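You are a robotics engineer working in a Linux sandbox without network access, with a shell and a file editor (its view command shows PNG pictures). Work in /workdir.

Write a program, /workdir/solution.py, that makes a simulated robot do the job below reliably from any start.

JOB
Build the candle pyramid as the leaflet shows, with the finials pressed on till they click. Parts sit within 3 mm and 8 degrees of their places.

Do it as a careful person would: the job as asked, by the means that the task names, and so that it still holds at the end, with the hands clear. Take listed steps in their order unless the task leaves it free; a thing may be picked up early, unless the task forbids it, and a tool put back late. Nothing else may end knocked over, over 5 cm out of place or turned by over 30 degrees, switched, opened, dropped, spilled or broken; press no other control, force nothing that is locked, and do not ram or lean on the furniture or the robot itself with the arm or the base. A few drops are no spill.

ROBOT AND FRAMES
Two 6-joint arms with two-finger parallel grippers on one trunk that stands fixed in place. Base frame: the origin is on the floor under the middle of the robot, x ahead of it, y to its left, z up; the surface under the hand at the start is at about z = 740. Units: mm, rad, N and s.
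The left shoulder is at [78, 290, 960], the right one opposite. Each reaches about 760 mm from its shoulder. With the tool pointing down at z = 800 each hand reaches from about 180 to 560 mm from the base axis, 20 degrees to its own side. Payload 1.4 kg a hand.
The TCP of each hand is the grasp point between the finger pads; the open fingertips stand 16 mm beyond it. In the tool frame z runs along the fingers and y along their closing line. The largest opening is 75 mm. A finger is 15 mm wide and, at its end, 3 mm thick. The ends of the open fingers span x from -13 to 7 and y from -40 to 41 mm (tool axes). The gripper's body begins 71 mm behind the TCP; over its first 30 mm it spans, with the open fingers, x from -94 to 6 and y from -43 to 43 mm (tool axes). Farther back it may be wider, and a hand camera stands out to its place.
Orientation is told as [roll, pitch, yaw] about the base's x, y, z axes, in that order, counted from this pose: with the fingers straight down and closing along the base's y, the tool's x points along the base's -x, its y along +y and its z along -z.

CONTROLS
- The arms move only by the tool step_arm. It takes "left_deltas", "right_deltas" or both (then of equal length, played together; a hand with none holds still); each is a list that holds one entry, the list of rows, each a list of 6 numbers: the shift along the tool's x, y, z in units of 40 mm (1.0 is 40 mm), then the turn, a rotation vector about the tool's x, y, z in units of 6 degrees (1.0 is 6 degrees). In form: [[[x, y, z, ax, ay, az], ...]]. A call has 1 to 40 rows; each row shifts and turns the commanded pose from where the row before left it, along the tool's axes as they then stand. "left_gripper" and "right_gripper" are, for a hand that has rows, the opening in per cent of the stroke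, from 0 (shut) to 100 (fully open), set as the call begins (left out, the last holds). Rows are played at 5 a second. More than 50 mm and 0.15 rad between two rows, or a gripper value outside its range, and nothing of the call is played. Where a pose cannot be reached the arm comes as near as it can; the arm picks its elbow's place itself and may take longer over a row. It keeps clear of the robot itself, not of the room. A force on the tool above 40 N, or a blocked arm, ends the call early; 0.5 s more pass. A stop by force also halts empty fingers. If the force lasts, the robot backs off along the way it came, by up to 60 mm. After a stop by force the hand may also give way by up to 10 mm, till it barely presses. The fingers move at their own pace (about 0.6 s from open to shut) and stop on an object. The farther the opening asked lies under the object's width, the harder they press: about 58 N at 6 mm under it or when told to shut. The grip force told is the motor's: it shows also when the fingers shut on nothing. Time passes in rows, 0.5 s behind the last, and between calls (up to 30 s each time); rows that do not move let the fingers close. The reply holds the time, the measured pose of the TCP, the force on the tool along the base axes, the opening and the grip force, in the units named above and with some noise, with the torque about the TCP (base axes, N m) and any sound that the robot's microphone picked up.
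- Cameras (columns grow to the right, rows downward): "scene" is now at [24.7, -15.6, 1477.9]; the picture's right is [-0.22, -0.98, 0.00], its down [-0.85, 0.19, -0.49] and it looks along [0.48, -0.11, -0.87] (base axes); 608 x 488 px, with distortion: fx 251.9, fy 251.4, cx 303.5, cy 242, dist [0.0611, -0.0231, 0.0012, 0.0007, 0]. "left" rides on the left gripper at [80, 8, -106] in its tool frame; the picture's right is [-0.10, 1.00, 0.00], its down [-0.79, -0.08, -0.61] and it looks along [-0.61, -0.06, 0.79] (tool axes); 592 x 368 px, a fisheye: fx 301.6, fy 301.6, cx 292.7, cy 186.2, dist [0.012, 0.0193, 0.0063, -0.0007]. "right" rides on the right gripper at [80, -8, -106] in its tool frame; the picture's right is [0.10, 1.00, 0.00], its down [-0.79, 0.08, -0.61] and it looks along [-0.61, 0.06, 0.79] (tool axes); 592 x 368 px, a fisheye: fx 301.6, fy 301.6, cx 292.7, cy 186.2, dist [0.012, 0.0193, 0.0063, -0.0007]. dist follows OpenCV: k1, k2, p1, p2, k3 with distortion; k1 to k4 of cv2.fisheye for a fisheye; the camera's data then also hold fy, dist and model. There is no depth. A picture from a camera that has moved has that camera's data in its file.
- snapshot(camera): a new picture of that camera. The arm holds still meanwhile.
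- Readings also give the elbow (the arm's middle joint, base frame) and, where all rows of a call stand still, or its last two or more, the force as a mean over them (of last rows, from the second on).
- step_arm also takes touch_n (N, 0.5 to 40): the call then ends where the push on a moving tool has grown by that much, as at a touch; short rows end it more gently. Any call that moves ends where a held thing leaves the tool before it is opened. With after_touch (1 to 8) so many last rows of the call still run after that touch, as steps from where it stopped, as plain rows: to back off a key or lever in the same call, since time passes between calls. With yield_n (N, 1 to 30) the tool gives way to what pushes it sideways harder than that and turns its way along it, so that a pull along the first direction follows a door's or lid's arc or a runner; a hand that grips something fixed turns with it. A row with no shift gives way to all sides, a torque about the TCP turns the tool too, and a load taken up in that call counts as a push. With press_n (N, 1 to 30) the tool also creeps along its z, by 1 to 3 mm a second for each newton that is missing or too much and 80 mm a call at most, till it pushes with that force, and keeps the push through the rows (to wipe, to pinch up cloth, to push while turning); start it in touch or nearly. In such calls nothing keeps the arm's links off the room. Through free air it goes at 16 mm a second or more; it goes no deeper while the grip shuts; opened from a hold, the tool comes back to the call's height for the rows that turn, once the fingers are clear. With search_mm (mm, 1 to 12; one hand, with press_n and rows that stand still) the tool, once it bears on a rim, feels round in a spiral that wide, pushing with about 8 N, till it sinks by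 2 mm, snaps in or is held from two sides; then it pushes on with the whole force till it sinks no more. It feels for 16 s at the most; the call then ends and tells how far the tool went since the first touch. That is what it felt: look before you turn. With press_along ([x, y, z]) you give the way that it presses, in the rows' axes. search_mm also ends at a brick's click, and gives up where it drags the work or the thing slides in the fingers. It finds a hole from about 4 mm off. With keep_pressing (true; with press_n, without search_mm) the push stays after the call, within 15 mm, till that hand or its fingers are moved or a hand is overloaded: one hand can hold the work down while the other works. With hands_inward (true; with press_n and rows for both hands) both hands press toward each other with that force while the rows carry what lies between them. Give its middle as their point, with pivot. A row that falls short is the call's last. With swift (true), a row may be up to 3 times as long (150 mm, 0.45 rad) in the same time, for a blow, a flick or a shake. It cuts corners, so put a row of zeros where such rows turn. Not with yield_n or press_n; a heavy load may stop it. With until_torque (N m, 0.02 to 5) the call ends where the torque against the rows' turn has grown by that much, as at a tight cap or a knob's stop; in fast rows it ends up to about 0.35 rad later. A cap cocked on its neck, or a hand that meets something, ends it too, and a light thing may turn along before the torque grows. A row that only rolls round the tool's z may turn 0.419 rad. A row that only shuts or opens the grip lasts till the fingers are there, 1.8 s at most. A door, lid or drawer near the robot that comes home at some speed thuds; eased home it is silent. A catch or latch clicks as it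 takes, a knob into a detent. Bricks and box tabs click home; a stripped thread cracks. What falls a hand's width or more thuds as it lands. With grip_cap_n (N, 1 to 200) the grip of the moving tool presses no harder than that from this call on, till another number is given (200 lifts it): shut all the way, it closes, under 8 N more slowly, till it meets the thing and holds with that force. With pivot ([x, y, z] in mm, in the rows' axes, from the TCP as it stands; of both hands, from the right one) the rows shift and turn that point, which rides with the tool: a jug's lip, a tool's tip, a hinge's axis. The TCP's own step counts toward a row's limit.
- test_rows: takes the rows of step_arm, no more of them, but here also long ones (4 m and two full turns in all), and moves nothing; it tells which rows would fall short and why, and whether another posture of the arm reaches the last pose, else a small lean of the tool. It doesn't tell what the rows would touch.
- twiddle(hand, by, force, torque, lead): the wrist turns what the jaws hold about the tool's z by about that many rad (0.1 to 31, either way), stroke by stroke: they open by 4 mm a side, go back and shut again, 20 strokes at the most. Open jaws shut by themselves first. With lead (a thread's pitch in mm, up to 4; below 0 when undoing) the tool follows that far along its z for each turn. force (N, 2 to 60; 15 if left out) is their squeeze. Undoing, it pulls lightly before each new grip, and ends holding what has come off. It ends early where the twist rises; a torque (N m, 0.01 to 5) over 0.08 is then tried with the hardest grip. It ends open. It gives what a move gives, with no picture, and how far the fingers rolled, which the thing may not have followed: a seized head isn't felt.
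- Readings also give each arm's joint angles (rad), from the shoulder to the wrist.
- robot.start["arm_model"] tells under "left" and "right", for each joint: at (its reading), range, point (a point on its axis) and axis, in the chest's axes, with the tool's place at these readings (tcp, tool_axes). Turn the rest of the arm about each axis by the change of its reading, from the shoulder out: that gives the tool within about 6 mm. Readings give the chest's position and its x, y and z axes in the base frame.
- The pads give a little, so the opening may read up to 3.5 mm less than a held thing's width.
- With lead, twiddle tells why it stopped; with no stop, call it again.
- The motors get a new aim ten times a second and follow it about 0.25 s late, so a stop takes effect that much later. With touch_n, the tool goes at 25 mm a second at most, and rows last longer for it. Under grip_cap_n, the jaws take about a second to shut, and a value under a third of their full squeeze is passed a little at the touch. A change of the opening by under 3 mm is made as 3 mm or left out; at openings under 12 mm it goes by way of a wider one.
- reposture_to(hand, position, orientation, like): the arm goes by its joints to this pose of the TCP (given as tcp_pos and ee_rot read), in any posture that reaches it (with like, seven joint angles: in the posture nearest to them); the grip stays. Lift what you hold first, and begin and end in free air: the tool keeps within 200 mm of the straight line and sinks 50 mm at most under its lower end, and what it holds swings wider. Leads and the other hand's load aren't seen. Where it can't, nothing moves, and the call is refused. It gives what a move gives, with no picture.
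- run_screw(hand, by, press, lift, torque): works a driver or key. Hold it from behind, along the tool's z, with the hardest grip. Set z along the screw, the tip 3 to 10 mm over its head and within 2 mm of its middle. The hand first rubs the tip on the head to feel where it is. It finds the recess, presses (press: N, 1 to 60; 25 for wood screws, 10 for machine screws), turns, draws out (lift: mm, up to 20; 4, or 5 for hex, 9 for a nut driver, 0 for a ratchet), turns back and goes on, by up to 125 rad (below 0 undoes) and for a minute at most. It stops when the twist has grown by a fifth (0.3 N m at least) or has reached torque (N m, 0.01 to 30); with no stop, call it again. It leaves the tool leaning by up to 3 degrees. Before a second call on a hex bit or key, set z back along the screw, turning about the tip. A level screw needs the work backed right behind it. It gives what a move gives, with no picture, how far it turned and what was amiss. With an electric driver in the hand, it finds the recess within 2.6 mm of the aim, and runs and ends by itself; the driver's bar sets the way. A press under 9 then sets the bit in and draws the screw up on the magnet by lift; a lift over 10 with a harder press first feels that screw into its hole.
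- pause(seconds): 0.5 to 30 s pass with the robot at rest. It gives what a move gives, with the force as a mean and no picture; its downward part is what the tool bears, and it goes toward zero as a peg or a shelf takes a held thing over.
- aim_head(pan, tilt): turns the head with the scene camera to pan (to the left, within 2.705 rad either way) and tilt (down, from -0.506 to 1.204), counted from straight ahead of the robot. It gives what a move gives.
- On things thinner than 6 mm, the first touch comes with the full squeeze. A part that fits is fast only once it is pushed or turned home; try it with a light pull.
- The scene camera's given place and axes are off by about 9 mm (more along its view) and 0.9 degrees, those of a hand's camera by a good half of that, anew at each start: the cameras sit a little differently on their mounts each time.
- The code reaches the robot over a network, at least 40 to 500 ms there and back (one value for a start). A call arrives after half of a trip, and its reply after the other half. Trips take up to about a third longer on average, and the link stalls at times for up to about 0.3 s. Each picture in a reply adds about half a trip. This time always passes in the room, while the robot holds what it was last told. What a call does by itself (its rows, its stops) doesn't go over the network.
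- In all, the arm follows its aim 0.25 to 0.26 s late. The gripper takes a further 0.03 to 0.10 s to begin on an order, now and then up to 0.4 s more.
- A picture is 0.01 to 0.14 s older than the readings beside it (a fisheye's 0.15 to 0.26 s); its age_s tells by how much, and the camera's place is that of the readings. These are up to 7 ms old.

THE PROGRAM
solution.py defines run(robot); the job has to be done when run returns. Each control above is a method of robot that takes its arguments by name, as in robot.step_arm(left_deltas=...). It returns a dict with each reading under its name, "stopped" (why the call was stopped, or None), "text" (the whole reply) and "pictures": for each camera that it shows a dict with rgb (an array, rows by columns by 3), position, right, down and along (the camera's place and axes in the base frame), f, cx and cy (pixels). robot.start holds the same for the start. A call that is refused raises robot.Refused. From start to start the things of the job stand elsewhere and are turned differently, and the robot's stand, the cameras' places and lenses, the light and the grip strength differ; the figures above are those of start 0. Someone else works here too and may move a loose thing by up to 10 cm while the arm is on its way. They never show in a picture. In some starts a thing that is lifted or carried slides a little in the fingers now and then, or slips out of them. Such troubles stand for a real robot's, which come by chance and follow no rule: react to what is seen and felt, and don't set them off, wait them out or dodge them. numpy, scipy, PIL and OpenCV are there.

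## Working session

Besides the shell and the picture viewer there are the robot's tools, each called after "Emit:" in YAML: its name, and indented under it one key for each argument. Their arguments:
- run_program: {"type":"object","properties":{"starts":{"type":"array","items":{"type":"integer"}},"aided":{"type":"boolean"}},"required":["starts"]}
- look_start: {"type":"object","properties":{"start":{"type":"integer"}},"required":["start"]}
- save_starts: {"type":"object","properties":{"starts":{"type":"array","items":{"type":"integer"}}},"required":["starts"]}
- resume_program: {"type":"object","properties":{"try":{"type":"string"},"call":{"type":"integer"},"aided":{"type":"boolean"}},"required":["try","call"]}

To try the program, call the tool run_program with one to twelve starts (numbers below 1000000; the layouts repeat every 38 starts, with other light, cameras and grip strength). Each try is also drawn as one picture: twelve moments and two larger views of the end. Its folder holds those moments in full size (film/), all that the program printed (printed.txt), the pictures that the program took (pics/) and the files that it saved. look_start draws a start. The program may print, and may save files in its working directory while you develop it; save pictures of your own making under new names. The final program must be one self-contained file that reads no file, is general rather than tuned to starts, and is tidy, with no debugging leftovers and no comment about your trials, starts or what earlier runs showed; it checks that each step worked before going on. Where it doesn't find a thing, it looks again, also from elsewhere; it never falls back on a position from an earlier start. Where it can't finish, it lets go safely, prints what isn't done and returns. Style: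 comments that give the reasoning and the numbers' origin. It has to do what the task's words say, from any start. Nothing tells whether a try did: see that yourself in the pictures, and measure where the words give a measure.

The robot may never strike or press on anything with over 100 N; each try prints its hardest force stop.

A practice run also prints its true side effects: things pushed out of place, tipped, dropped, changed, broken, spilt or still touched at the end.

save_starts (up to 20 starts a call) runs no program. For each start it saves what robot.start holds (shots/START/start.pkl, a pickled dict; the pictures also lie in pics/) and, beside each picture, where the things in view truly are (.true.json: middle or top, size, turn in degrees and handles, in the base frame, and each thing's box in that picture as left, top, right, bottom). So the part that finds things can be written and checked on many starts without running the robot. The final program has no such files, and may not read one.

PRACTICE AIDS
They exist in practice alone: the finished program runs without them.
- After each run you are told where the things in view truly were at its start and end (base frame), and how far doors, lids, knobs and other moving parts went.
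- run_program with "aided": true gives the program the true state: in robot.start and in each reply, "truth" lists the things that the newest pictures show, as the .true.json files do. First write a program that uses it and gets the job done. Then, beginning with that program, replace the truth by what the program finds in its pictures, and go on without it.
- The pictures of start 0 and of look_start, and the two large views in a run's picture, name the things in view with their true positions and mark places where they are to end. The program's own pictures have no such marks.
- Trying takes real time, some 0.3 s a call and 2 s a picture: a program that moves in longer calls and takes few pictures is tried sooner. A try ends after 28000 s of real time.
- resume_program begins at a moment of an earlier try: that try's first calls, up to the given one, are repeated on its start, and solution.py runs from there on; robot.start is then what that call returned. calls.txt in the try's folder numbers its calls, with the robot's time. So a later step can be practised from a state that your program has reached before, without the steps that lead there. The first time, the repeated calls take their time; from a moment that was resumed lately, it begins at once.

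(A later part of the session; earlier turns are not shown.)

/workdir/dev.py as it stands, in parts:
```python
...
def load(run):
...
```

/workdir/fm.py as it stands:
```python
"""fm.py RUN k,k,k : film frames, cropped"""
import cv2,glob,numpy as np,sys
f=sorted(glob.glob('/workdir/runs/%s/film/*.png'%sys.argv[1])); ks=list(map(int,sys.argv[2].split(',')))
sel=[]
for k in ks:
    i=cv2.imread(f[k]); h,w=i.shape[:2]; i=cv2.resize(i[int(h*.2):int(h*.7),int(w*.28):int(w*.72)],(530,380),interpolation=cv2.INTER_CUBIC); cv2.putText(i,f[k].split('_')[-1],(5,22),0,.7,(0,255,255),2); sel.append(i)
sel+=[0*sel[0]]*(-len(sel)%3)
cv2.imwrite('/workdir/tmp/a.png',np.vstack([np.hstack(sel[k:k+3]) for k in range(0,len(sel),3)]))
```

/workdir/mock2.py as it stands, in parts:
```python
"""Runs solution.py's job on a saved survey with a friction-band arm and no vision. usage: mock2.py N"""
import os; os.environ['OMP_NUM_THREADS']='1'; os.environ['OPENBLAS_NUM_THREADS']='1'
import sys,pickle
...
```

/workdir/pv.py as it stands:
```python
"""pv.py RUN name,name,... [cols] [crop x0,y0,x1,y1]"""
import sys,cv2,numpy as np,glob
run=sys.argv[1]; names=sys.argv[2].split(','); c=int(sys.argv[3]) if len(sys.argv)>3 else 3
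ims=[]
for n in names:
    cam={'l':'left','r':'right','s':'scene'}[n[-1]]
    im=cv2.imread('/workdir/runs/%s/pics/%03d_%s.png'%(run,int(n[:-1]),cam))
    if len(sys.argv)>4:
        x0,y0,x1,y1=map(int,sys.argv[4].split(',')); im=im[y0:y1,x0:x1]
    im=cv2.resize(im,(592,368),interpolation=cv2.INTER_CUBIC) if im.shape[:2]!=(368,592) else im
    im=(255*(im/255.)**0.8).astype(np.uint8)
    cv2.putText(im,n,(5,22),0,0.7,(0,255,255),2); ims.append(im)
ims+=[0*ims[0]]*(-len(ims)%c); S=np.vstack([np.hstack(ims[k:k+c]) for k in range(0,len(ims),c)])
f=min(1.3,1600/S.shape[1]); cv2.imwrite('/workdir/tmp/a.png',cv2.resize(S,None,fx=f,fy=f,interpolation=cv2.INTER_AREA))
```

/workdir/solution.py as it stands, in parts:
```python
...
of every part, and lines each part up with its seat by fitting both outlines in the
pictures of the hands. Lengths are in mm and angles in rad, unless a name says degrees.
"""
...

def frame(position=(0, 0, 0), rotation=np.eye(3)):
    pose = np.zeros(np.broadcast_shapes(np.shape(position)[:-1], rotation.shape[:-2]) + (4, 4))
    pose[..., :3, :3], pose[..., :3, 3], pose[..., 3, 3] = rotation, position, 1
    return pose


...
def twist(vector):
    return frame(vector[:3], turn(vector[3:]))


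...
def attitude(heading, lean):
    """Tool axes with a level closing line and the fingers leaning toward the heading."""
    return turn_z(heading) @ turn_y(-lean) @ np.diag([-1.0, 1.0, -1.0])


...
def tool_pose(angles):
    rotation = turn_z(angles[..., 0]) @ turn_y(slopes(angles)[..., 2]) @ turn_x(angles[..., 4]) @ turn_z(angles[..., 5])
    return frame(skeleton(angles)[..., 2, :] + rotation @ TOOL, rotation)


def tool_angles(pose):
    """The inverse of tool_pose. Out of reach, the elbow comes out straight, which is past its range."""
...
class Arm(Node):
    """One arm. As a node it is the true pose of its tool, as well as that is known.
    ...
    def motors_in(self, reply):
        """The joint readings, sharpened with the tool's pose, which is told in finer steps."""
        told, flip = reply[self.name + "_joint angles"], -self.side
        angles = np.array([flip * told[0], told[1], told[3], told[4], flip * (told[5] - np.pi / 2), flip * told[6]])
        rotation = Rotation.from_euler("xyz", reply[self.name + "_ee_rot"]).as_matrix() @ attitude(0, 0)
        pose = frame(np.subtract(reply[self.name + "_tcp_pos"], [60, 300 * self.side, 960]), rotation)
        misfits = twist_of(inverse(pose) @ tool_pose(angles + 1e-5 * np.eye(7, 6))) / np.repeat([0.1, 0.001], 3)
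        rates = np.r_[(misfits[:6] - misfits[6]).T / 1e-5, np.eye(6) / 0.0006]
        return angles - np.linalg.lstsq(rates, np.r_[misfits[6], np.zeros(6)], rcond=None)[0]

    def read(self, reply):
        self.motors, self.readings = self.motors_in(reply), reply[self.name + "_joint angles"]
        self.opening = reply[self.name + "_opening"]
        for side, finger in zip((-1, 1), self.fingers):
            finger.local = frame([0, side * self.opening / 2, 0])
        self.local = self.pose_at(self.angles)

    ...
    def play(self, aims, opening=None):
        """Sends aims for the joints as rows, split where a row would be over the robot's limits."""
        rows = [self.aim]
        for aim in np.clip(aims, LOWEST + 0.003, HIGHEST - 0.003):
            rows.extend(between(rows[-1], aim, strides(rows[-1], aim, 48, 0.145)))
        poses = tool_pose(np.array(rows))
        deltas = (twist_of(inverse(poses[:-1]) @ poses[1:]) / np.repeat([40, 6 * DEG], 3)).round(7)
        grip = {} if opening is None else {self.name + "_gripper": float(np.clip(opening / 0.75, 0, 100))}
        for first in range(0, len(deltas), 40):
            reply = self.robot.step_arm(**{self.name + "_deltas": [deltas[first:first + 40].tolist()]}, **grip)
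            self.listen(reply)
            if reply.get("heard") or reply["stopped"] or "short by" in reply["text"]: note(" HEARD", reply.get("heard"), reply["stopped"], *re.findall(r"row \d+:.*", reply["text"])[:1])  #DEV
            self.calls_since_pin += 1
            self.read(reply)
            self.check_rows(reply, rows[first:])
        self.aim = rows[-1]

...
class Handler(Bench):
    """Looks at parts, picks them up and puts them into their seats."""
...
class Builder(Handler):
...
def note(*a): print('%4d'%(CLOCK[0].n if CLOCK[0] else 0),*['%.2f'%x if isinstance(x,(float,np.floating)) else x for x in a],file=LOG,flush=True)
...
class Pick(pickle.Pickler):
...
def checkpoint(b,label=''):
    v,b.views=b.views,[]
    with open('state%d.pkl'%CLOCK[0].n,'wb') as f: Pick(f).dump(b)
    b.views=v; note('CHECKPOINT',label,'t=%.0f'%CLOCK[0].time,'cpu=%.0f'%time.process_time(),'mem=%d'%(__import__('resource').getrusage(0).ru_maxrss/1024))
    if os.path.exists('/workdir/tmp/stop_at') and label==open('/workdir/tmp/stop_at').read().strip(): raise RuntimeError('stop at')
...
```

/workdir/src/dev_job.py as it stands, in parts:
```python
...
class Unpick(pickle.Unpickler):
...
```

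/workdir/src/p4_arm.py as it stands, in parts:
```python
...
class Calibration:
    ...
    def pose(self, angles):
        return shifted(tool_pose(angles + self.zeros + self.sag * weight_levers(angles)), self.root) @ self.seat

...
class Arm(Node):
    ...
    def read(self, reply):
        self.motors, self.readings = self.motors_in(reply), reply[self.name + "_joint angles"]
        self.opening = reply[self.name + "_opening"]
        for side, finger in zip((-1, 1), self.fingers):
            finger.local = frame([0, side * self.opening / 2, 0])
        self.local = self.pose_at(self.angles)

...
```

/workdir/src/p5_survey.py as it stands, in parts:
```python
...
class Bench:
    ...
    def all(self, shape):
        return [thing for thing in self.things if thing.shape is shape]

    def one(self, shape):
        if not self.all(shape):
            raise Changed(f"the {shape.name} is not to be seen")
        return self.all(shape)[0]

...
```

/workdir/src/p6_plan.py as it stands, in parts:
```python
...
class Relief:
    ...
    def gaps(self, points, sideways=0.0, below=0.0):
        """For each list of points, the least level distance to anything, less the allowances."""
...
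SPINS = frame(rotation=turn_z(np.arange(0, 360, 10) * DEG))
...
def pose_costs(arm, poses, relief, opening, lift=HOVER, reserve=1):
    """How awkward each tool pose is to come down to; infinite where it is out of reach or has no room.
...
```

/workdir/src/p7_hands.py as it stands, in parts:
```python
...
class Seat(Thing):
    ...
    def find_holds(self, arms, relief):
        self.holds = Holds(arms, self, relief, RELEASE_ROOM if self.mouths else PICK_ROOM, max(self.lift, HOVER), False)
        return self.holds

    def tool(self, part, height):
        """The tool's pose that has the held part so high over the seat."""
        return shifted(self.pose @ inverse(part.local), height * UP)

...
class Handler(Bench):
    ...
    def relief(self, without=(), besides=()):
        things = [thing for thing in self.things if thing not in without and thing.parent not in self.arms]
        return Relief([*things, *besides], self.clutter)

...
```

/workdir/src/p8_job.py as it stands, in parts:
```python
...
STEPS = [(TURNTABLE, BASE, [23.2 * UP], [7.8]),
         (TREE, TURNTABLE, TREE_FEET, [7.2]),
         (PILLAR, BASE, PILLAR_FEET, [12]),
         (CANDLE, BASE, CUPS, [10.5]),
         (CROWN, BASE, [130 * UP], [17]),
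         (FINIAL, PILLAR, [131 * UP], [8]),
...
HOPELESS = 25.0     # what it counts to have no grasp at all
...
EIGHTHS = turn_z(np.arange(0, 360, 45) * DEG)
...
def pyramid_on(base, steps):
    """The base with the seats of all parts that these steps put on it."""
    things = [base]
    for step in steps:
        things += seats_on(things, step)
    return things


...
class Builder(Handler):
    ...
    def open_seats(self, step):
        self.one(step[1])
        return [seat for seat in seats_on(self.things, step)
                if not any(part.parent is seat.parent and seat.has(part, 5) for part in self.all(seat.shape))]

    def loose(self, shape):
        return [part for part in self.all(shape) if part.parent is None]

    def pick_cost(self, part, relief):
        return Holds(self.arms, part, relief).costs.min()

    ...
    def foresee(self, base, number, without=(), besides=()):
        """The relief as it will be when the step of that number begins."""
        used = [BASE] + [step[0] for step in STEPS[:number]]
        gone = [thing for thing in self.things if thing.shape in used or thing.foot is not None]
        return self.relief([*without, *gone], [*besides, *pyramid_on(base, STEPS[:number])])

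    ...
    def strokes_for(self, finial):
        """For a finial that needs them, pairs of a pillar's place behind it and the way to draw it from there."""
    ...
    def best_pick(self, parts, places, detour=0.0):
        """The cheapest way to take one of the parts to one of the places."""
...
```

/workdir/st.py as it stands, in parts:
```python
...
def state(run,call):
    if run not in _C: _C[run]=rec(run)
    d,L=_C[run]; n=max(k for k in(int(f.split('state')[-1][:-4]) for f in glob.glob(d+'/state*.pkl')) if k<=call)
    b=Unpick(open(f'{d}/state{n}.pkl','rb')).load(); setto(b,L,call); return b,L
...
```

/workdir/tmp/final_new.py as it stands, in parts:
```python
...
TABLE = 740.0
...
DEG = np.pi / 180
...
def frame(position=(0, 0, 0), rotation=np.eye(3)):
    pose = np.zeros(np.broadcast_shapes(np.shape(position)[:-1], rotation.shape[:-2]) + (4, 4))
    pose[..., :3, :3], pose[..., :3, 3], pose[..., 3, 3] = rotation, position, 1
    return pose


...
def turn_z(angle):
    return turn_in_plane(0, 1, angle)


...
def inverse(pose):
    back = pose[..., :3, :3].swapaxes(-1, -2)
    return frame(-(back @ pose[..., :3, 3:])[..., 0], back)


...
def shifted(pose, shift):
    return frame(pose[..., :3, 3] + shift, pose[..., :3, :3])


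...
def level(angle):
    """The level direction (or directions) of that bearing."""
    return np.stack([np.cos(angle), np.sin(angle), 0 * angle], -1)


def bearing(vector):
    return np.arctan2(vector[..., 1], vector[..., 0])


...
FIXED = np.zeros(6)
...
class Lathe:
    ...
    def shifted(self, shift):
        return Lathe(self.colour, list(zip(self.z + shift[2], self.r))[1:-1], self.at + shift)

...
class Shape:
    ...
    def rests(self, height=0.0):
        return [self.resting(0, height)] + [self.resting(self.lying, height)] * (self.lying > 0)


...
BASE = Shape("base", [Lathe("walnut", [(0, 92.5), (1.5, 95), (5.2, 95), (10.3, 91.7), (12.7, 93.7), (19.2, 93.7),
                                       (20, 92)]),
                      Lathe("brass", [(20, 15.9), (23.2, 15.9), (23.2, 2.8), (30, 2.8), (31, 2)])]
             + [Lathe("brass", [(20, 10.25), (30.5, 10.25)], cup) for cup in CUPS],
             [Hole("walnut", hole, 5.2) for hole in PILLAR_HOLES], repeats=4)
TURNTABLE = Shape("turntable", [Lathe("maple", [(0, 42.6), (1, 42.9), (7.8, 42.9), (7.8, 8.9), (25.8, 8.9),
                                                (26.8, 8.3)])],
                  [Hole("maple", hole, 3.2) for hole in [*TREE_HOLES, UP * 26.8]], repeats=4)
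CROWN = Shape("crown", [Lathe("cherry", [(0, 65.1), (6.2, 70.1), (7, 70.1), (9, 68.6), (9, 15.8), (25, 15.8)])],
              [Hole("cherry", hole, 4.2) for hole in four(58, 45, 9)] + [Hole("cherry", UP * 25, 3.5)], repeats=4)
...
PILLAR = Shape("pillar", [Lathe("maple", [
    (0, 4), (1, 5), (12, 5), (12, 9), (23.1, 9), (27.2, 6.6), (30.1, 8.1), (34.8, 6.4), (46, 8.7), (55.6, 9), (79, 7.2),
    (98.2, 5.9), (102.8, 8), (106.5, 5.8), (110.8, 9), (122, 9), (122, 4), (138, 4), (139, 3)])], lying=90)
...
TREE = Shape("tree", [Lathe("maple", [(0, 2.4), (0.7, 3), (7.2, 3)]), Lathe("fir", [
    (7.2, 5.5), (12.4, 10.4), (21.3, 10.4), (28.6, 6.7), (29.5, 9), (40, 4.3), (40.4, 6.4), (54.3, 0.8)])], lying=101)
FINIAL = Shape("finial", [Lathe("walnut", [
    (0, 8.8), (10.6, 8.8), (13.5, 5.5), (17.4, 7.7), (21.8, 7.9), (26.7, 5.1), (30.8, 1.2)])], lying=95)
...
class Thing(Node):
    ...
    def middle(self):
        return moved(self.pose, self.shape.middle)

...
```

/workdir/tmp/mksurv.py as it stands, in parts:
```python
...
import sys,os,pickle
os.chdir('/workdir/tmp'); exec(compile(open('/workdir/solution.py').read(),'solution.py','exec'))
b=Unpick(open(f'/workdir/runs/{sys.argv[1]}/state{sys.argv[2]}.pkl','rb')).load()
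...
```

View /workdir/tmp/a.png

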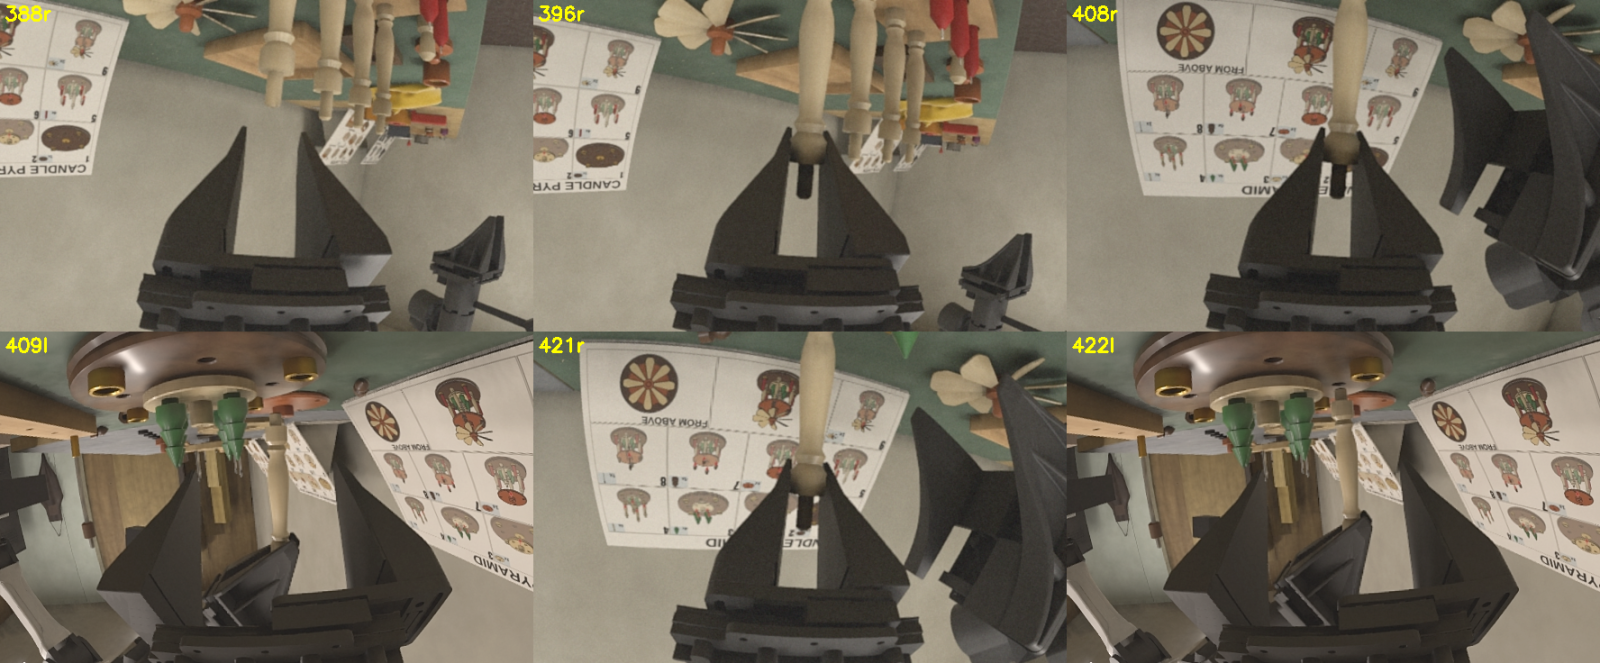

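```bash
cd /workdir && cat > tmp/q1.py <<'E'
exec(open('/workdir/st.py').read())
b,L=state('056_start2025',45)
base=b.one(BASE); f=b.all(FINIAL)[0]
for t in b.all(TREE)+b.all(TURNTABLE): b.things.remove(t)
b.things+=pyramid_on(base,STEPS[:2])[1:]
for t in b.things[-5:]: t.foot=t.local[:3,3]
f0=f.local.copy()
for x,y,dx,dy in ((560,-9,0,0),(560,-9,2,2),(563,-7,-2,2),(558,-11,0,-2)):
    base.local=frame([x,y,TABLE],turn_z(-51*DEG)); f.local=shifted(f0,[dx,dy,0])
    strokes=b.strokes_for(f); relief=b.relief([f]); seat=b.open_seats(STEPS[2])[0]; seat.find_holds(b.arms,relief)
    if not strokes: print('none'); continue
    detour = np.min([start.find_holds(b.arms, relief).least + start.rest for start, _ in strokes], 0)
    cost,part,holds,ch=b.best_pick(b.loose(PILLAR),[seat],detour); tool=holds.tools[ch[1:]]; local=inverse(tool)@part.pose; arm=b.arms[ch[0]]
    print(x,y,len(strokes),cost,arm.name,part.middle,tool[:3,2],local[:3,3], 'plain',b.best_pick(b.loose(PILLAR),[seat])[::3])
    for start,way in strokes:
        tools = start.pose @ SPINS @ inverse(local)
        c=np.array([pose_costs(arm, shifted(tools, share * way), relief, 16.5, start.lift) for share in (0, 0.5, 1)])
        print('   ',round(bearing(way)/DEG),start.pose[:3,2],round(start.rest,1),c.min(1),c.max(0).min())
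E
python tmp/q1.py
```

```text
560 -9 12 20.94776632131884 right [454.62 161.11 822.64] [ 0.6   0.61 -0.51] [100.36   0.    61.94] plain (np.float64(2.182652813745958), (np.int64(1), np.int64(18), np.int64(3), np.int64(0)))
    -160 [-0.08  0.04  1.  ] 16.1 [  inf 14.11  1.9 ] inf
    -160 [-0.3   0.16  0.94] 17.1 [3.99 1.31 0.88] 3.9874473538999924
    -160 [-0.5   0.27  0.82] 18.1 [1.47 0.97 0.98] 1.8178937733620324
    -160 [-0.08 -0.03  1.  ] 16.1 [ inf 5.94 1.48] inf
    -160 [-0.32 -0.11  0.94] 17.1 [1.4  0.89 0.85] 1.4035718827347028
    -160 [-0.54 -0.18  0.82] 18.1 [ inf 3.26 1.31] inf
    -140 [-0.08  0.04  1.  ] 21.7 [  inf 14.28  2.05] inf
    -140 [-0.3   0.16  0.94] 22.7 [3.76 1.32 0.89] 3.764091344451168
    -140 [-0.5   0.27  0.82] 23.7 [1.44 0.97 0.99] 1.745532287384727
    -140 [-0.08 -0.03  1.  ] 21.7 [ inf 5.98 1.57] inf
    -140 [-0.32 -0.11  0.94] 22.7 [1.35 0.89 0.85] 1.3473229489893417
    -140 [-0.54 -0.18  0.82] 23.7 [ inf 3.29 1.37] inf
560 -9 12 21.217117123286975 right [454.62 161.11 822.64] [ 0.6   0.61 -0.51] [100.36   0.    61.94] plain (np.float64(2.182652813745958), (np.int64(1), np.int64(18), np.int64(3), np.int64(0)))
    -160 [-0.08  0.04  1.  ] 16.3 [ inf  inf 2.09] inf
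    -160 [-0.3   0.16  0.94] 17.3 [4.65 1.38 0.9 ] 4.6523394072617705
    -160 [-0.5   0.27  0.82] 18.3 [1.55 0.99 0.98] 1.9610337266421394
    -160 [-0.08 -0.03  1.  ] 16.3 [ inf 7.37 1.58] inf
    -160 [-0.32 -0.11  0.94] 17.3 [1.49 0.92 0.85] 1.490579149349951
    -160 [-0.54 -0.18  0.82] 18.3 [ inf 3.58 1.32] inf
    -140 [-0.08  0.04  1.  ] 24.4 [ inf  inf 2.26] inf
    -140 [-0.3   0.16  0.94] 25.4 [4.37 1.38 0.91] 4.366542623757568
    -140 [-0.5   0.27  0.82] 26.4 [1.51 0.99 0.99] 1.8779724446442132
    -140 [-0.08 -0.03  1.  ] 24.4 [ inf 7.43 1.69] inf
    -140 [-0.32 -0.11  0.94] 25.4 [1.43 0.92 0.85] 1.426486717774534
    -140 [-0.54 -0.18  0.82] 26.4 [ inf 3.61 1.39] inf
563 -7 12 22.141027778772887 right [454.62 161.11 822.64] [ 0.6   0.61 -0.51] [100.36   0.    61.94] plain (np.float64(2.2126885821745237), (np.int64(1), np.int64(18), np.int64(3), np.int64(0)))
    -160 [-0.08  0.04  1.  ] 17.3 [  inf 11.92  1.83] inf
    -160 [-0.3   0.16  0.94] 18.3 [3.74 1.29 0.87] 3.73815597492064
    -160 [-0.5   0.27  0.82] 19.3 [1.43 0.96 0.98] 1.757523017124767
    -160 [-0.08 -0.03  1.  ] 17.3 [ inf 5.4  1.43] inf
    -160 [-0.32 -0.11  0.94] 18.3 [1.37 0.88 0.85] 1.3650103612452162
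    -160 [-0.54 -0.19  0.82] 19.3 [ inf 3.13 1.31] inf
    -140 [-0.08  0.04  1.  ] 20.5 [  inf 12.03  1.96] inf
    -140 [-0.3   0.16  0.94] 21.5 [3.55 1.29 0.88] 3.546093685616525
    -140 [-0.5   0.27  0.82] 22.5 [1.41 0.96 0.99] 1.6966310585035103
    -140 [-0.08 -0.03  1.  ] 20.5 [ inf 5.43 1.51] inf
    -140 [-0.32 -0.11  0.94] 21.5 [1.31 0.88 0.85] 1.313246471087206
    -140 [-0.54 -0.19  0.82] 22.5 [16.83  3.15  1.36] 16.83344934919971
558 -11 12 19.9157110849136 right [454.62 161.11 822.64] [ 0.6   0.61 -0.51] [100.36   0.    61.94] plain (np.float64(2.162474713159078), (np.int64(1), np.int64(18), np.int64(3), np.int64(0)))
    -160 [-0.08  0.04  1.  ] 15.1 [  inf 12.86  1.86] inf
    -160 [-0.3   0.16  0.94] 16.1 [3.83 1.3  0.87] 3.833355498939881
    -160 [-0.5   0.28  0.82] 17.1 [1.45 0.97 0.98] 1.7837730578215505
    -160 [-0.08 -0.03  1.  ] 15.1 [ inf 5.65 1.45] inf
    -160 [-0.32 -0.11  0.94] 16.1 [1.38 0.89 0.85] 1.3834881722991692
    -160 [-0.54 -0.18  0.82] 17.1 [ inf 2.44 1.31] inf
    -140 [-0.08  0.04  1.  ] 21.0 [  inf 13.01  2.01] inf
    -140 [-0.3   0.16  0.94] 22.0 [3.62 1.3  0.88] 3.618974800326825
    -140 [-0.5   0.28  0.82] 23.0 [1.42 0.97 0.99] 1.715473041488497
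    -140 [-0.08 -0.03  1.  ] 21.0 [ inf 5.69 1.54] inf
    -140 [-0.32 -0.11  0.94] 22.0 [1.33 0.89 0.85] 1.3284369278061232
    -140 [-0.54 -0.18  0.82] 23.0 [18.1   2.45  1.36] 18.104457339669292
```

```bash
cd /workdir && cat > rf.py <<'E'
"""Replays an unrecorded run from its pictures: a mock arm between them, the pictures' poses at them. usage: rf.py RUN STOP_PIC [script]"""
import os; os.environ['OMP_NUM_THREADS']='1'; os.environ['OPENBLAS_NUM_THREADS']='1'
import sys,pickle,glob,shutil,json
RUN,STOP=sys.argv[1],int(sys.argv[2]); OUT='/workdir/runs/rf'+RUN.split('start')[1]; shutil.rmtree(OUT,ignore_errors=True); os.makedirs(OUT); os.chdir(OUT)
SRC=os.environ.get('SRC','/workdir/solution.py'); exec(compile(open(SRC).read(),SRC,'exec'))
class End(BaseException): pass
FILES=sorted(glob.glob(f'/workdir/runs/{RUN}/pics/*.png'),key=lambda f:int(f.split('/')[-1].split('_')[0]))
def pic(f):
    p=json.load(open(f[:-4]+'.json')); p['rgb']=cv2.imread(f)[...,::-1].copy(); return p
def cam_pose(p): return frame(p['position'],Rotation.from_matrix(np.transpose([p['right'],p['down'],p['along']])).as_matrix())
class Mock:
    pushing=False; n=0; time=0; truth=None
    class Refused(Exception): pass
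    def __init__(s):
        s.start=st=pickle.load(open('/workdir/shots/0/start.pkl','rb')); s.mounts={}; s.q={}
        for h,f in(('left',1),('right',-1)):
            s.mounts[h]=inverse(shifted(tool_pose(Arm(s,h).motors),[60,300*f,960]))@cam_pose(st['pictures'][h])
        pics={f.split('_')[-1][:-4]:pic(f) for f in FILES[:3]}; s.k=3
        s.q={h:s.angles(h,pics[h]) for h in s.mounts}; s.P={h:tool_pose(q) for h,q in s.q.items()}; s.o={h:75. for h in s.q}; s.w=18
        s.start=dict(s.rep(),pictures=pics)
    def angles(s,h,p): return tool_angles(shifted(cam_pose(p)@inverse(s.mounts[h]),-np.array([60,300 if h=='left' else -300,960])))
    def rep(s):
        r=dict(text='',heard='snap' if s.pushing else None,stopped=None,time_s=0,pictures={})
        for h,f in(('left',-1),('right',1)):
            q=s.q[h]; P=tool_pose(q); r[h+'_tcp_pos']=P[:3,3]+[60,-300*f,960]; r[h+'_ee_rot']=Rotation.from_matrix(P[:3,:3]@attitude(0,0)).as_euler('xyz')
            r[h+'_joint angles']=[f*q[0],q[1],0,q[2],q[3],f*q[4]+np.pi/2,f*q[5]]; r[h+'_opening']=s.o[h]
        return r
    def step_arm(s,**k):
        F=np.array([0.0135, 0.024, 0.018, 0.024, 0.022, 0.017])
        for h in s.q:
            if h+'_gripper' in k: s.o[h]=k[h+'_gripper']*.75 or s.w-1.5
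            for row in k.get(h+'_deltas',[[]])[0]:
                s.P[h]=s.P[h]@twist(np.array(row)*np.repeat([40,6*DEG],3)); a=tool_angles(s.P[h]); s.q[h]=np.clip(s.q[h],a-F,a+F)
        return s.rep()
    def pause(s,**k): return s.rep()
    aim_head=reposture_to=pause
    def snapshot(s,camera):
        f=FILES[s.k]; s.k+=1; s.n=int(f.split('/')[-1].split('_')[0])
        if s.n>STOP: raise End
        if not f.endswith(camera+'.png'): note('DIVERGED',camera,f); print('diverged at',f); raise End
        p=pic(f)
        if camera!='scene':
            q=s.angles(camera,p); d=np.linalg.norm((tool_pose(q)-tool_pose(s.q[camera]))[:3,3]); s.q[camera]=q; b.arms[camera=='right'].read(s.rep())
            if d>15: note('   JUMP',camera,d)
        return dict(pictures={camera:p})
CLOCK[0]=M=Mock(); b=Builder(M); _grasp=Handler.grasp
def grasp(s,arm,part,tool,opening,width): M.w=width; return _grasp(s,arm,part,tool,opening,width)
Handler.grasp=grasp
def checkpoint(b,label=''):
    v,b.views,r=b.views,[],b.robot; b.robot=b.arms[0].robot=b.arms[1].robot=None
    with open('state%d.pkl'%M.n,'wb') as f: Pick(f).dump(b)
    b.views=v; b.robot=b.arms[0].robot=b.arms[1].robot=r; note('CHECKPOINT',label)
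def trouble_hook(b): pass
def go(f=None):
    try: (f or b.build)()
    except End: pass
if len(sys.argv)>3: exec(open('/workdir/'+sys.argv[3]).read())
else: go()
E
rm tmp/stop_at; cp solution.py tmp/dev_v2.py; time python rf.py 055_start2025 412; grep -vE "settle|pin|miss|dipped|seen|fallen|observer" runs/rf2025/log.txt | cut -c1-200 | grep -v " look" | head -70
```

```text
A turntable has been seen in its place.
A tree has been seen in its place.
A tree has been seen in its place.
A tree has been seen in its place.
A tree has been seen in its place.
   7   find base 0.69/0.77@[590, 10, 755] 0.26/0.38@[504, 440, 756]
   7   find crown 0.80/0.87@[683, -202, 752] 0.16/0.38@[424, 184, 752]
   7   find vane wheel 0.91/0.76@[655, 226, 763] 0.28/0.31@[840, -140, 763]
   7   find turntable 0.89/0.89@[489, -248, 753] 0.47/0.49@[856, -139, 753]
   7   find long rack 0.94/0.81@[407, -38, 752] 0.65/0.50@[405, -4, 753]
   7   find wide rack 0.85/0.64@[428, 232, 752] 0.43/0.58@[475, 192, 753]
  56   find leaflet 0.70/0.00@[845, -7, 877] 0.70/0.00@[845, -8, 877]
  56   find candle 0.95/0.00@[383, 299, 777] 0.91/0.00@[400, 155, 777] 0.91/0.00@[395, 203, 777] 0.88/0.00@[389, 251, 777] 0.16/0.00@[443, 257, 777]
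  56   find pillar 0.81/0.00@[454, 162, 823] 0.78/0.00@[437, 304, 823] 0.78/0.00@[449, 209, 822] 0.78/0.00@[443, 257, 823] 0.77/0.00@[455, 161, 823]
  56   find fan shaft 0.62/0.00@[403, -135, 825] 0.11/0.00@[402, 54, 825]
  56   find tree 0.71/0.67@[361, -67, 767] 0.72/0.58@[354, -306, 767] 0.64/0.62@[716, 40, 767] 0.60/0.58@[605, -309, 767]
  56   find finial 0.85/0.78@[740, -69, 748] 0.83/0.78@[535, -132, 748] 0.88/0.72@[398, -237, 748] 0.83/0.74@[467, -161, 748] 0.54/0.40@[465, 508, 748]
  56 CHECKPOINT survey
  56   base move base [0. 0. 0.] -14.00 32.63 4.21
  56   base move base [ -0. -20.   0.] 0.00 27.45 4.21
  56   base move base [-34.64 -20.     0.  ] 0.00 26.11 4.19
  56   base move base [ -0. -40.   0.] 0.00 25.31 4.22
  56   base move base [-10.    17.32   0.  ] -28.00 14.66 4.44
  56   base move base [-17.32  10.     0.  ] -28.00 13.33 4.31
  56   base move base [-17.32  10.     0.  ] 28.00 12.90 4.26
  56   base move base [-20.   0.   0.] 28.00 12.44 4.26
  56   base move base [-34.64  20.     0.  ] 28.00 11.25 4.25
  56   base move base [-40.   0.   0.] 28.00 11.13 4.26
  56   base move base [-34.64 -20.     0.  ] -28.00 4.68 4.26
  56   base move base [-34.64 -20.     0.  ] -42.00 3.16 4.45
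  56   base move base [-34.64 -20.     0.  ] 42.00 3.09 4.67
  68    at grasp [-0.09  0.02 -0.21]
  68    opening 19.00 20.50 [22.48 80.14 31.47]
  78   base now [574.76  -1.38 740.36] 27.23
  78   base move base [0. 0. 0.] 14.00 10.30 4.26
  78   base move base [-17.32 -10.     0.  ] 0.00 5.42 4.23
  78   base move base [-17.32 -10.     0.  ] 14.00 3.22 4.25
  78   base move base [-10.   -17.32   0.  ] 14.00 2.91 4.28
  87    JUMP left 114.43
  91    JUMP left 108.39
  91    at grasp [ 0.19 -0.14  0.36]
  91    opening 19.00 20.50 [ 3.98 75.11 51.21]
  99    JUMP left 111.83
  99   base now [564.76 -16.6  740.45] 40.34
  99 FETCH turntable for [564.82 -16.71 763.65] cost 2.00
  99   pick [ 489.91 -251.72  753.4 ] tilt 0 right 1.00 [ 0.71 -0.02 -0.71]
 111    at grasp [ 0.58  0.02 -0.23]
 111    opening 16.50 18 [15.91 -0.13 22.14]
 119   deliver SEAT [564.75 -16.09 776.98] 0.86 [ 0.6   0.37 -0.71]
 146    lowered [-0.05  0.01  1.  ]
 153 RESULT [-0.43 -0.32  0.25] 0.48
 153 CHECKPOINT turntable
 153 FETCH tree for [587.44   3.15 764.44] cost 2.30
 153   pick [ 605.42 -309.11  767.14] tilt 0 right 1.05 [ 0.82 -0.   -0.57]
 163    at grasp [ 0.48 -0.01  0.45]
 163    opening 19.50 21 [22.23  0.02 20.91]
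 167   deliver SEAT [587.39   3.08 791.59] 1.05 [ 0.69  0.42 -0.59]
 178    JUMP left 174.71
 199 RESULT [-0.08 -0.13  0.67] 0.40
 199 CHECKPOINT tree
 199 FETCH tree for [585.1  -40.33 764.61] cost 3.94
 199   pick [360.56 -67.34 767.18] tilt 0 left 1.81 [ 0.77  0.01 -0.64]
 214    at grasp [-0.26  0.43 -0.39]
 214    opening 19.50 21 [19.94 -0.32 23.06]
 218   deliver SEAT [585.21 -40.92 791.67] 2.68 [ 0.71 -0.25 -0.65]
 231    JUMP right 92.43
 251 RESULT [0.06 0.24 0.24] 0.88
 251 CHECKPOINT tree
 251 FETCH tree for [545.39   5.13 765.08] cost 3.61
 251   pick [ 354.49 -305.57  767.18] tilt 0 left 2.14 [ 0.4  -0.72 -0.57]
 261    at grasp [-0.01  0.02  0.04]
 261    opening 19.50 21 [19.99  0.02 23.55]
 269   deliver SEAT [545.75   4.92 791.8 ] 1.04 [ 0.72 -0.4  -0.57]
 285    JUMP right 188.03
 314 RESULT [0.14 0.11 0.11] 1.07
real	4m47.129s
user	4m42.648s
sys	0m2.398s
```

```bash
cd /workdir && grep -vE "settle|pin|miss|dipped|seen|fallen|observer" runs/rf2025/log.txt | cut -c1-200 | grep -v " look" | tail -n +71; ls runs/rf2025/*.pkl
```

```text
 314 CHECKPOINT tree
 314 FETCH tree for [544.12 -36.04 764.75] cost 13.09
 314   pick [716.22  40.32 767.11] tilt 0 left 8.51 [ 0.75 -0.43 -0.5 ]
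 332    at grasp [0.08 0.04 0.19]
 332    opening 11.50 13 [37.56  0.1  33.25]
 342   deliver SEAT [543.47 -35.58 791.68] 0.85 [ 0.77 -0.42 -0.48]
 379 RESULT [-0.03  0.06  0.3 ] 0.14
 379 CHECKPOINT tree
 379 SPIN -2.46
 379 FETCH pillar for [624.31 -22.38 748.06] cost 2.23
 379   pick [454.05 161.83 822.56] tilt 1 right 1.08 [ 0.56  0.66 -0.51]
 391    at grasp [0.18 0.18 0.39]
 391    opening 16.50 18 [100.91   0.24  61.8 ]
 396   deliver SEAT [624.68 -22.58 817.56] 0.90 [ 0.81  0.31 -0.5 ]
runs/rf2025/state153.pkl
runs/rf2025/state199.pkl
runs/rf2025/state251.pkl
runs/rf2025/state314.pkl
runs/rf2025/state379.pkl
runs/rf2025/state56.pkl
```

```bash
cd /workdir && cat > tmp/q1.py <<'E'
exec(open('/workdir/st.py').read())
b=Unpick(open('/workdir/runs/rf2025/state379.pkl','rb')).load()
f=b.all(FINIAL)[0]; print([(t.shape.name,t.middle.round()) for t in b.things if t.shape in(BASE,CROWN,FINIAL)])
now,later=b.relief([f]),b.foresee(b.one(BASE),6,b.all(FINIAL)); spot=np.r_[f.middle[:2],TABLE]
def cost_at(goal,r):
    turns = [Thing(FINIAL, frame(goal, spin) @ FINIAL.rests()[1], FIXED) for spin in EIGHTHS[:4]]
    return np.array([min(b.pick_cost(turned, r), HOPELESS) for turned in turns])
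for a in range(180,271,10):
    d=level(a*DEG); print(a,[(far,now.gaps(spot + np.outer(range(20, far, 5), d)),cost_at(spot+far*d,later).mean().round(1)) for far in (45,90,135,180)])
h=now.layers[0][300:900,300:1000]; cv2.imwrite('/workdir/tmp/a.png',cv2.applyColorMap(np.uint8(np.clip(np.sqrt(h.clip(0))*17,0,255)),cv2.COLORMAP_TURBO)[::-1,::-1])
E
python tmp/q1.py | sed 's/np.float..//g'
```

```text
[('crown', array([ 688., -203.,  752.])), ('finial', array([740., -69., 748.])), ('finial', array([ 535., -132.,  748.])), ('finial', array([ 398., -237.,  748.])), ('finial', array([ 467., -161.,  748.])), ('base', array([567., -18., 756.]))]
180 [(45, (40.0), (25.0)), (90, (6.0), (25.0)), (135, (-1.0), (25.0)), (180, (-1.0), (25.0))]
190 [(45, (40.0), (25.0)), (90, (15.0), (25.0)), (135, (-1.0), (25.0)), (180, (-1.0), (25.0))]
200 [(45, (40.0), (25.0)), (90, (40.0), (25.0)), (135, (11.0), (25.0)), (180, (8.0), (8.3))]
210 [(45, (40.0), (25.0)), (90, (20.0), (8.5)), (135, (15.0), (5.2)), (180, (15.0), (3.7))]
220 [(45, (40.0), (25.0)), (90, (8.0), (7.7)), (135, (-1.0), (3.4)), (180, (-1.0), (3.3))]
230 [(45, (40.0), (25.0)), (90, (-1.0), (6.0)), (135, (-1.0), (3.5)), (180, (-1.0), (3.3))]
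240 [(45, (40.0), (25.0)), (90, (-1.0), (6.5)), (135, (-1.0), (4.0)), (180, (-1.0), (3.4))]
250 [(45, (40.0), (25.0)), (90, (-1.0), (9.6)), (135, (-1.0), (5.3)), (180, (-1.0), (4.3))]
260 [(45, (40.0), (25.0)), (90, (-1.0), (20.9)), (135, (-1.0), (9.6)), (180, (-1.0), (6.6))]
270 [(45, (40.0), (25.0)), (90, (0.0), (25.0)), (135, (-1.0), (25.0)), (180, (-1.0), (25.0))]
```

View /workdir/tmp/a.png

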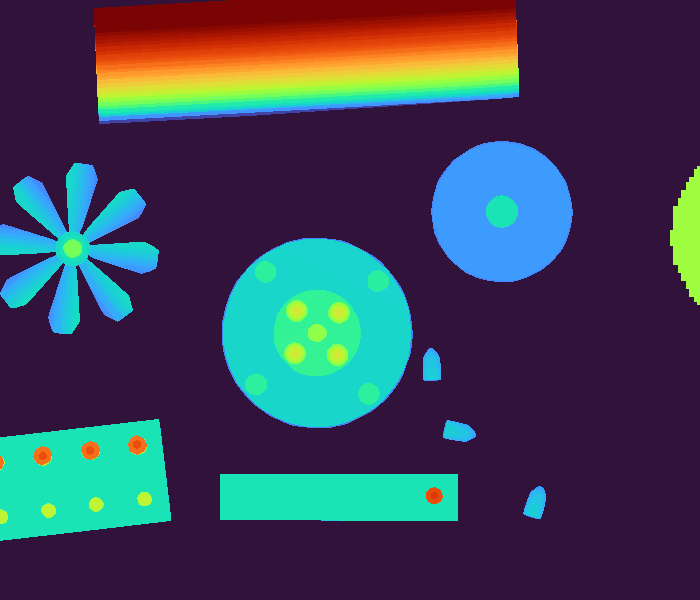

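```bash
cd /workdir && nproc; (SRC=/workdir/tmp/dev_v2.py python rf.py 055_start2015 760 > tmp/rf2015.out 2>&1 &) ; (SRC=/workdir/tmp/dev_v2.py python rf.py 055_start2022 620 > tmp/rf2022.out 2>&1 &) ; for s in 2015 2022; do ls runs/055_start$s/pics | grep png | tr '\n' ' ' | sed 's/_left.png/l/g; s/_right.png/r/g; s/_scene.png/s/g' | tr ' ' '\n' | sort -n | awk '$1+0>250 && $1+0<850' | tr '\n' ' '; echo; done; python fm.py 055_start2015 6,7,8,9,10,11
```

```text
2
253r 254l 261r 262l 264r 265l 269r 270l 285r 291r 294r 302r 303l 309r 310l 314r 315l 318r 319l 323r 324l 334r 337r 340r 347r 348l 356r 357l 359r 360l 363r 364l 382r 383l 390r 391l 394r 395l 398r 399l 402r 403l 419r 420l 429r 439s 441l 443l 445l 447l 449l 451l 453l 455l 457l 462r 464r 466r 468r 470r 472r 474r 476r 482r 486r 490r 496r 497l 506r 507l 511r 512l 514r 515l 518r 519l 529r 530l 536r 537l 539r 540l 555r 556l 558r 559l 566r 567l 569r 570l 578r 579l 581r 582l 584r 585l 588r 589l 608r 609l 615r 616l 618r 619l 621r 622l 625r 626l 633r 642s 644l 646l 648l 650l 652l 654l 656l 658l 660l 663r 665r 667r 669r 671r 674r 676r 678r 683r 687r 691r 701r 702l 705r 706l 714r 715l 717r 718l 721r 722l 726r 727l 734l 737l 741l 753l 754r 759l 760r 763l 764r 768l 769r 773l 774r 783r 786r 790r 797r 798l 807r 808l 810r 811l 814r 815l 820r 821l 827s 829l 831l 833l 835l 837l 839l 841l 843l 846r 848r 
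255r 256l 261r 262l 267r 268l 270r 271l 276r 277l 285l 291l 296l 306l 307r 320l 321r 324l 325r 330l 331r 343r 363s 365l 367l 369l 371l 373l 375l 377l 379l 381l 385r 387r 389r 391r 396r 400r 407r 418r 419l 425r 426l 429r 430l 434r 435l 446l 449l 453l 464l 475r 478r 481r 490r 491l 496r 497l 499r 500l 502r 503l 505r 506l 508r 509l 512r 513l 517r 518l 525l 530l 534l 544l 545r 549l 550r 553l 554r 556l 557r 559l 560r 563l 564r 569l 570r 575l 578l 582l 591l 592r 600l 601r 604l 605r 608l 609r 625l 626r 639l 640r 643l 644r 647l 648r 652l 653r 660l 663l 669l 679l 680r 684l 685r 687l 688r 691l 692r 696l 697r 705l 708l 713l 721l 722r 732l 733r 736l 737r 740l 741r 748l 749r 753l 754r 762r 766r 770r 783r 784l 791r 792l 795r 796l 802r 803l 807r 808l 815l 818l 822l 834l 835r 840l 841r 844l 845r 
```

View /workdir/tmp/a.png

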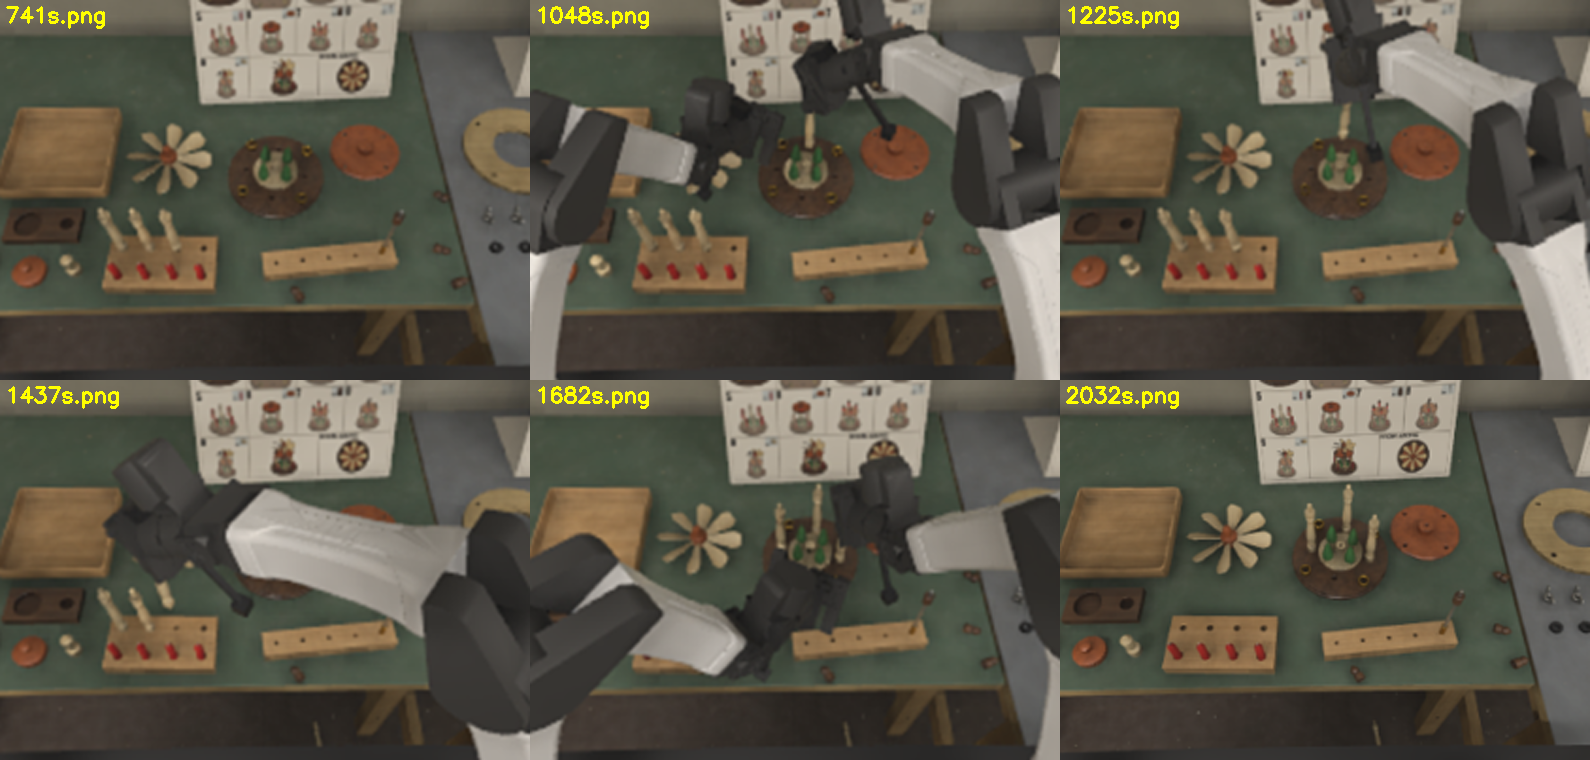

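```bash
cd /workdir && python pv.py 055_start2015 357l,360l,364l,399l,403l,429r,519l,589l,626l,625r,633r,642s 3
```

```text
(no output)
```

View /workdir/tmp/a.png

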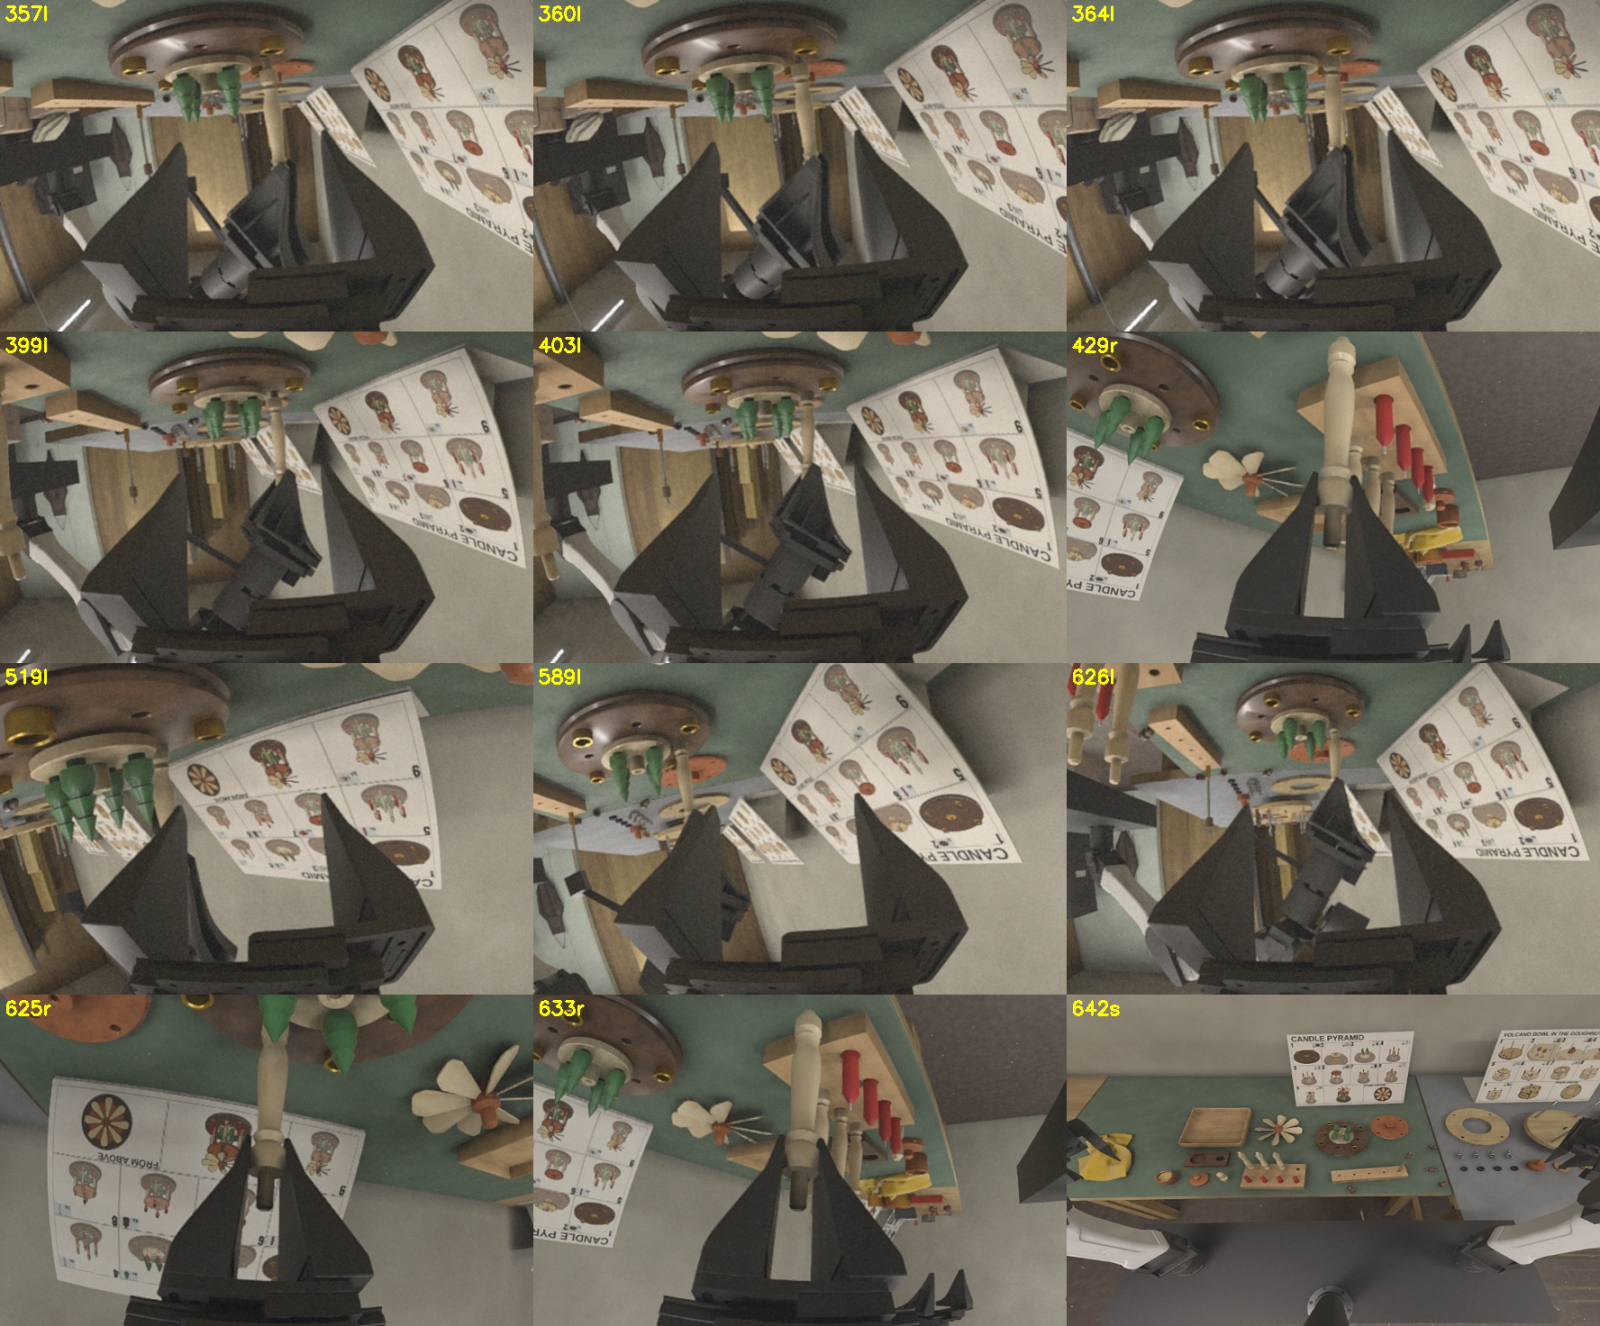

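```bash
cd /workdir && sed -n 290,345p runs/055_start2022/calls.txt | tr '\n' ';' | sed 's/ s step_arm//g; s/ s snapshot/P/g'; python pv.py 055_start2022 331r,343r,363s,396r,400r,407r 3
```

```text
290 638.9;291 640.8;292 641.0P;293 641.1P;294 644.1;295 645.0 s reposture_to;296 651.4;297 655.1;298 660.3;299 665.9;300 667.5;301 669.2;302 670.8;303 674.7;304 674.8P;305 677.7;306 679.5;307 681.4;308 683.2;309 686.8;310 691.2;311 696.9;312 698.5;313 701.7;314 704.7;315 705.5 s reposture_to;316 710.0;317 715.6;318 717.2;319 720.3;320 723.4;321 724.2 s reposture_to;322 728.6;323 728.8P;324 732.0;325 732.1P;326 735.4;327 735.5P;328 740.2;329 740.4P;330 743.7;331 743.8P;332 746.7;333 746.8P;334 750.9;335 751.0P;336 754.4;337 754.5P;338 758.8;339 758.9P;340 763.8;341 763.9P;342 768.3;343 774.9;344 775.0P;345 778.3;
```

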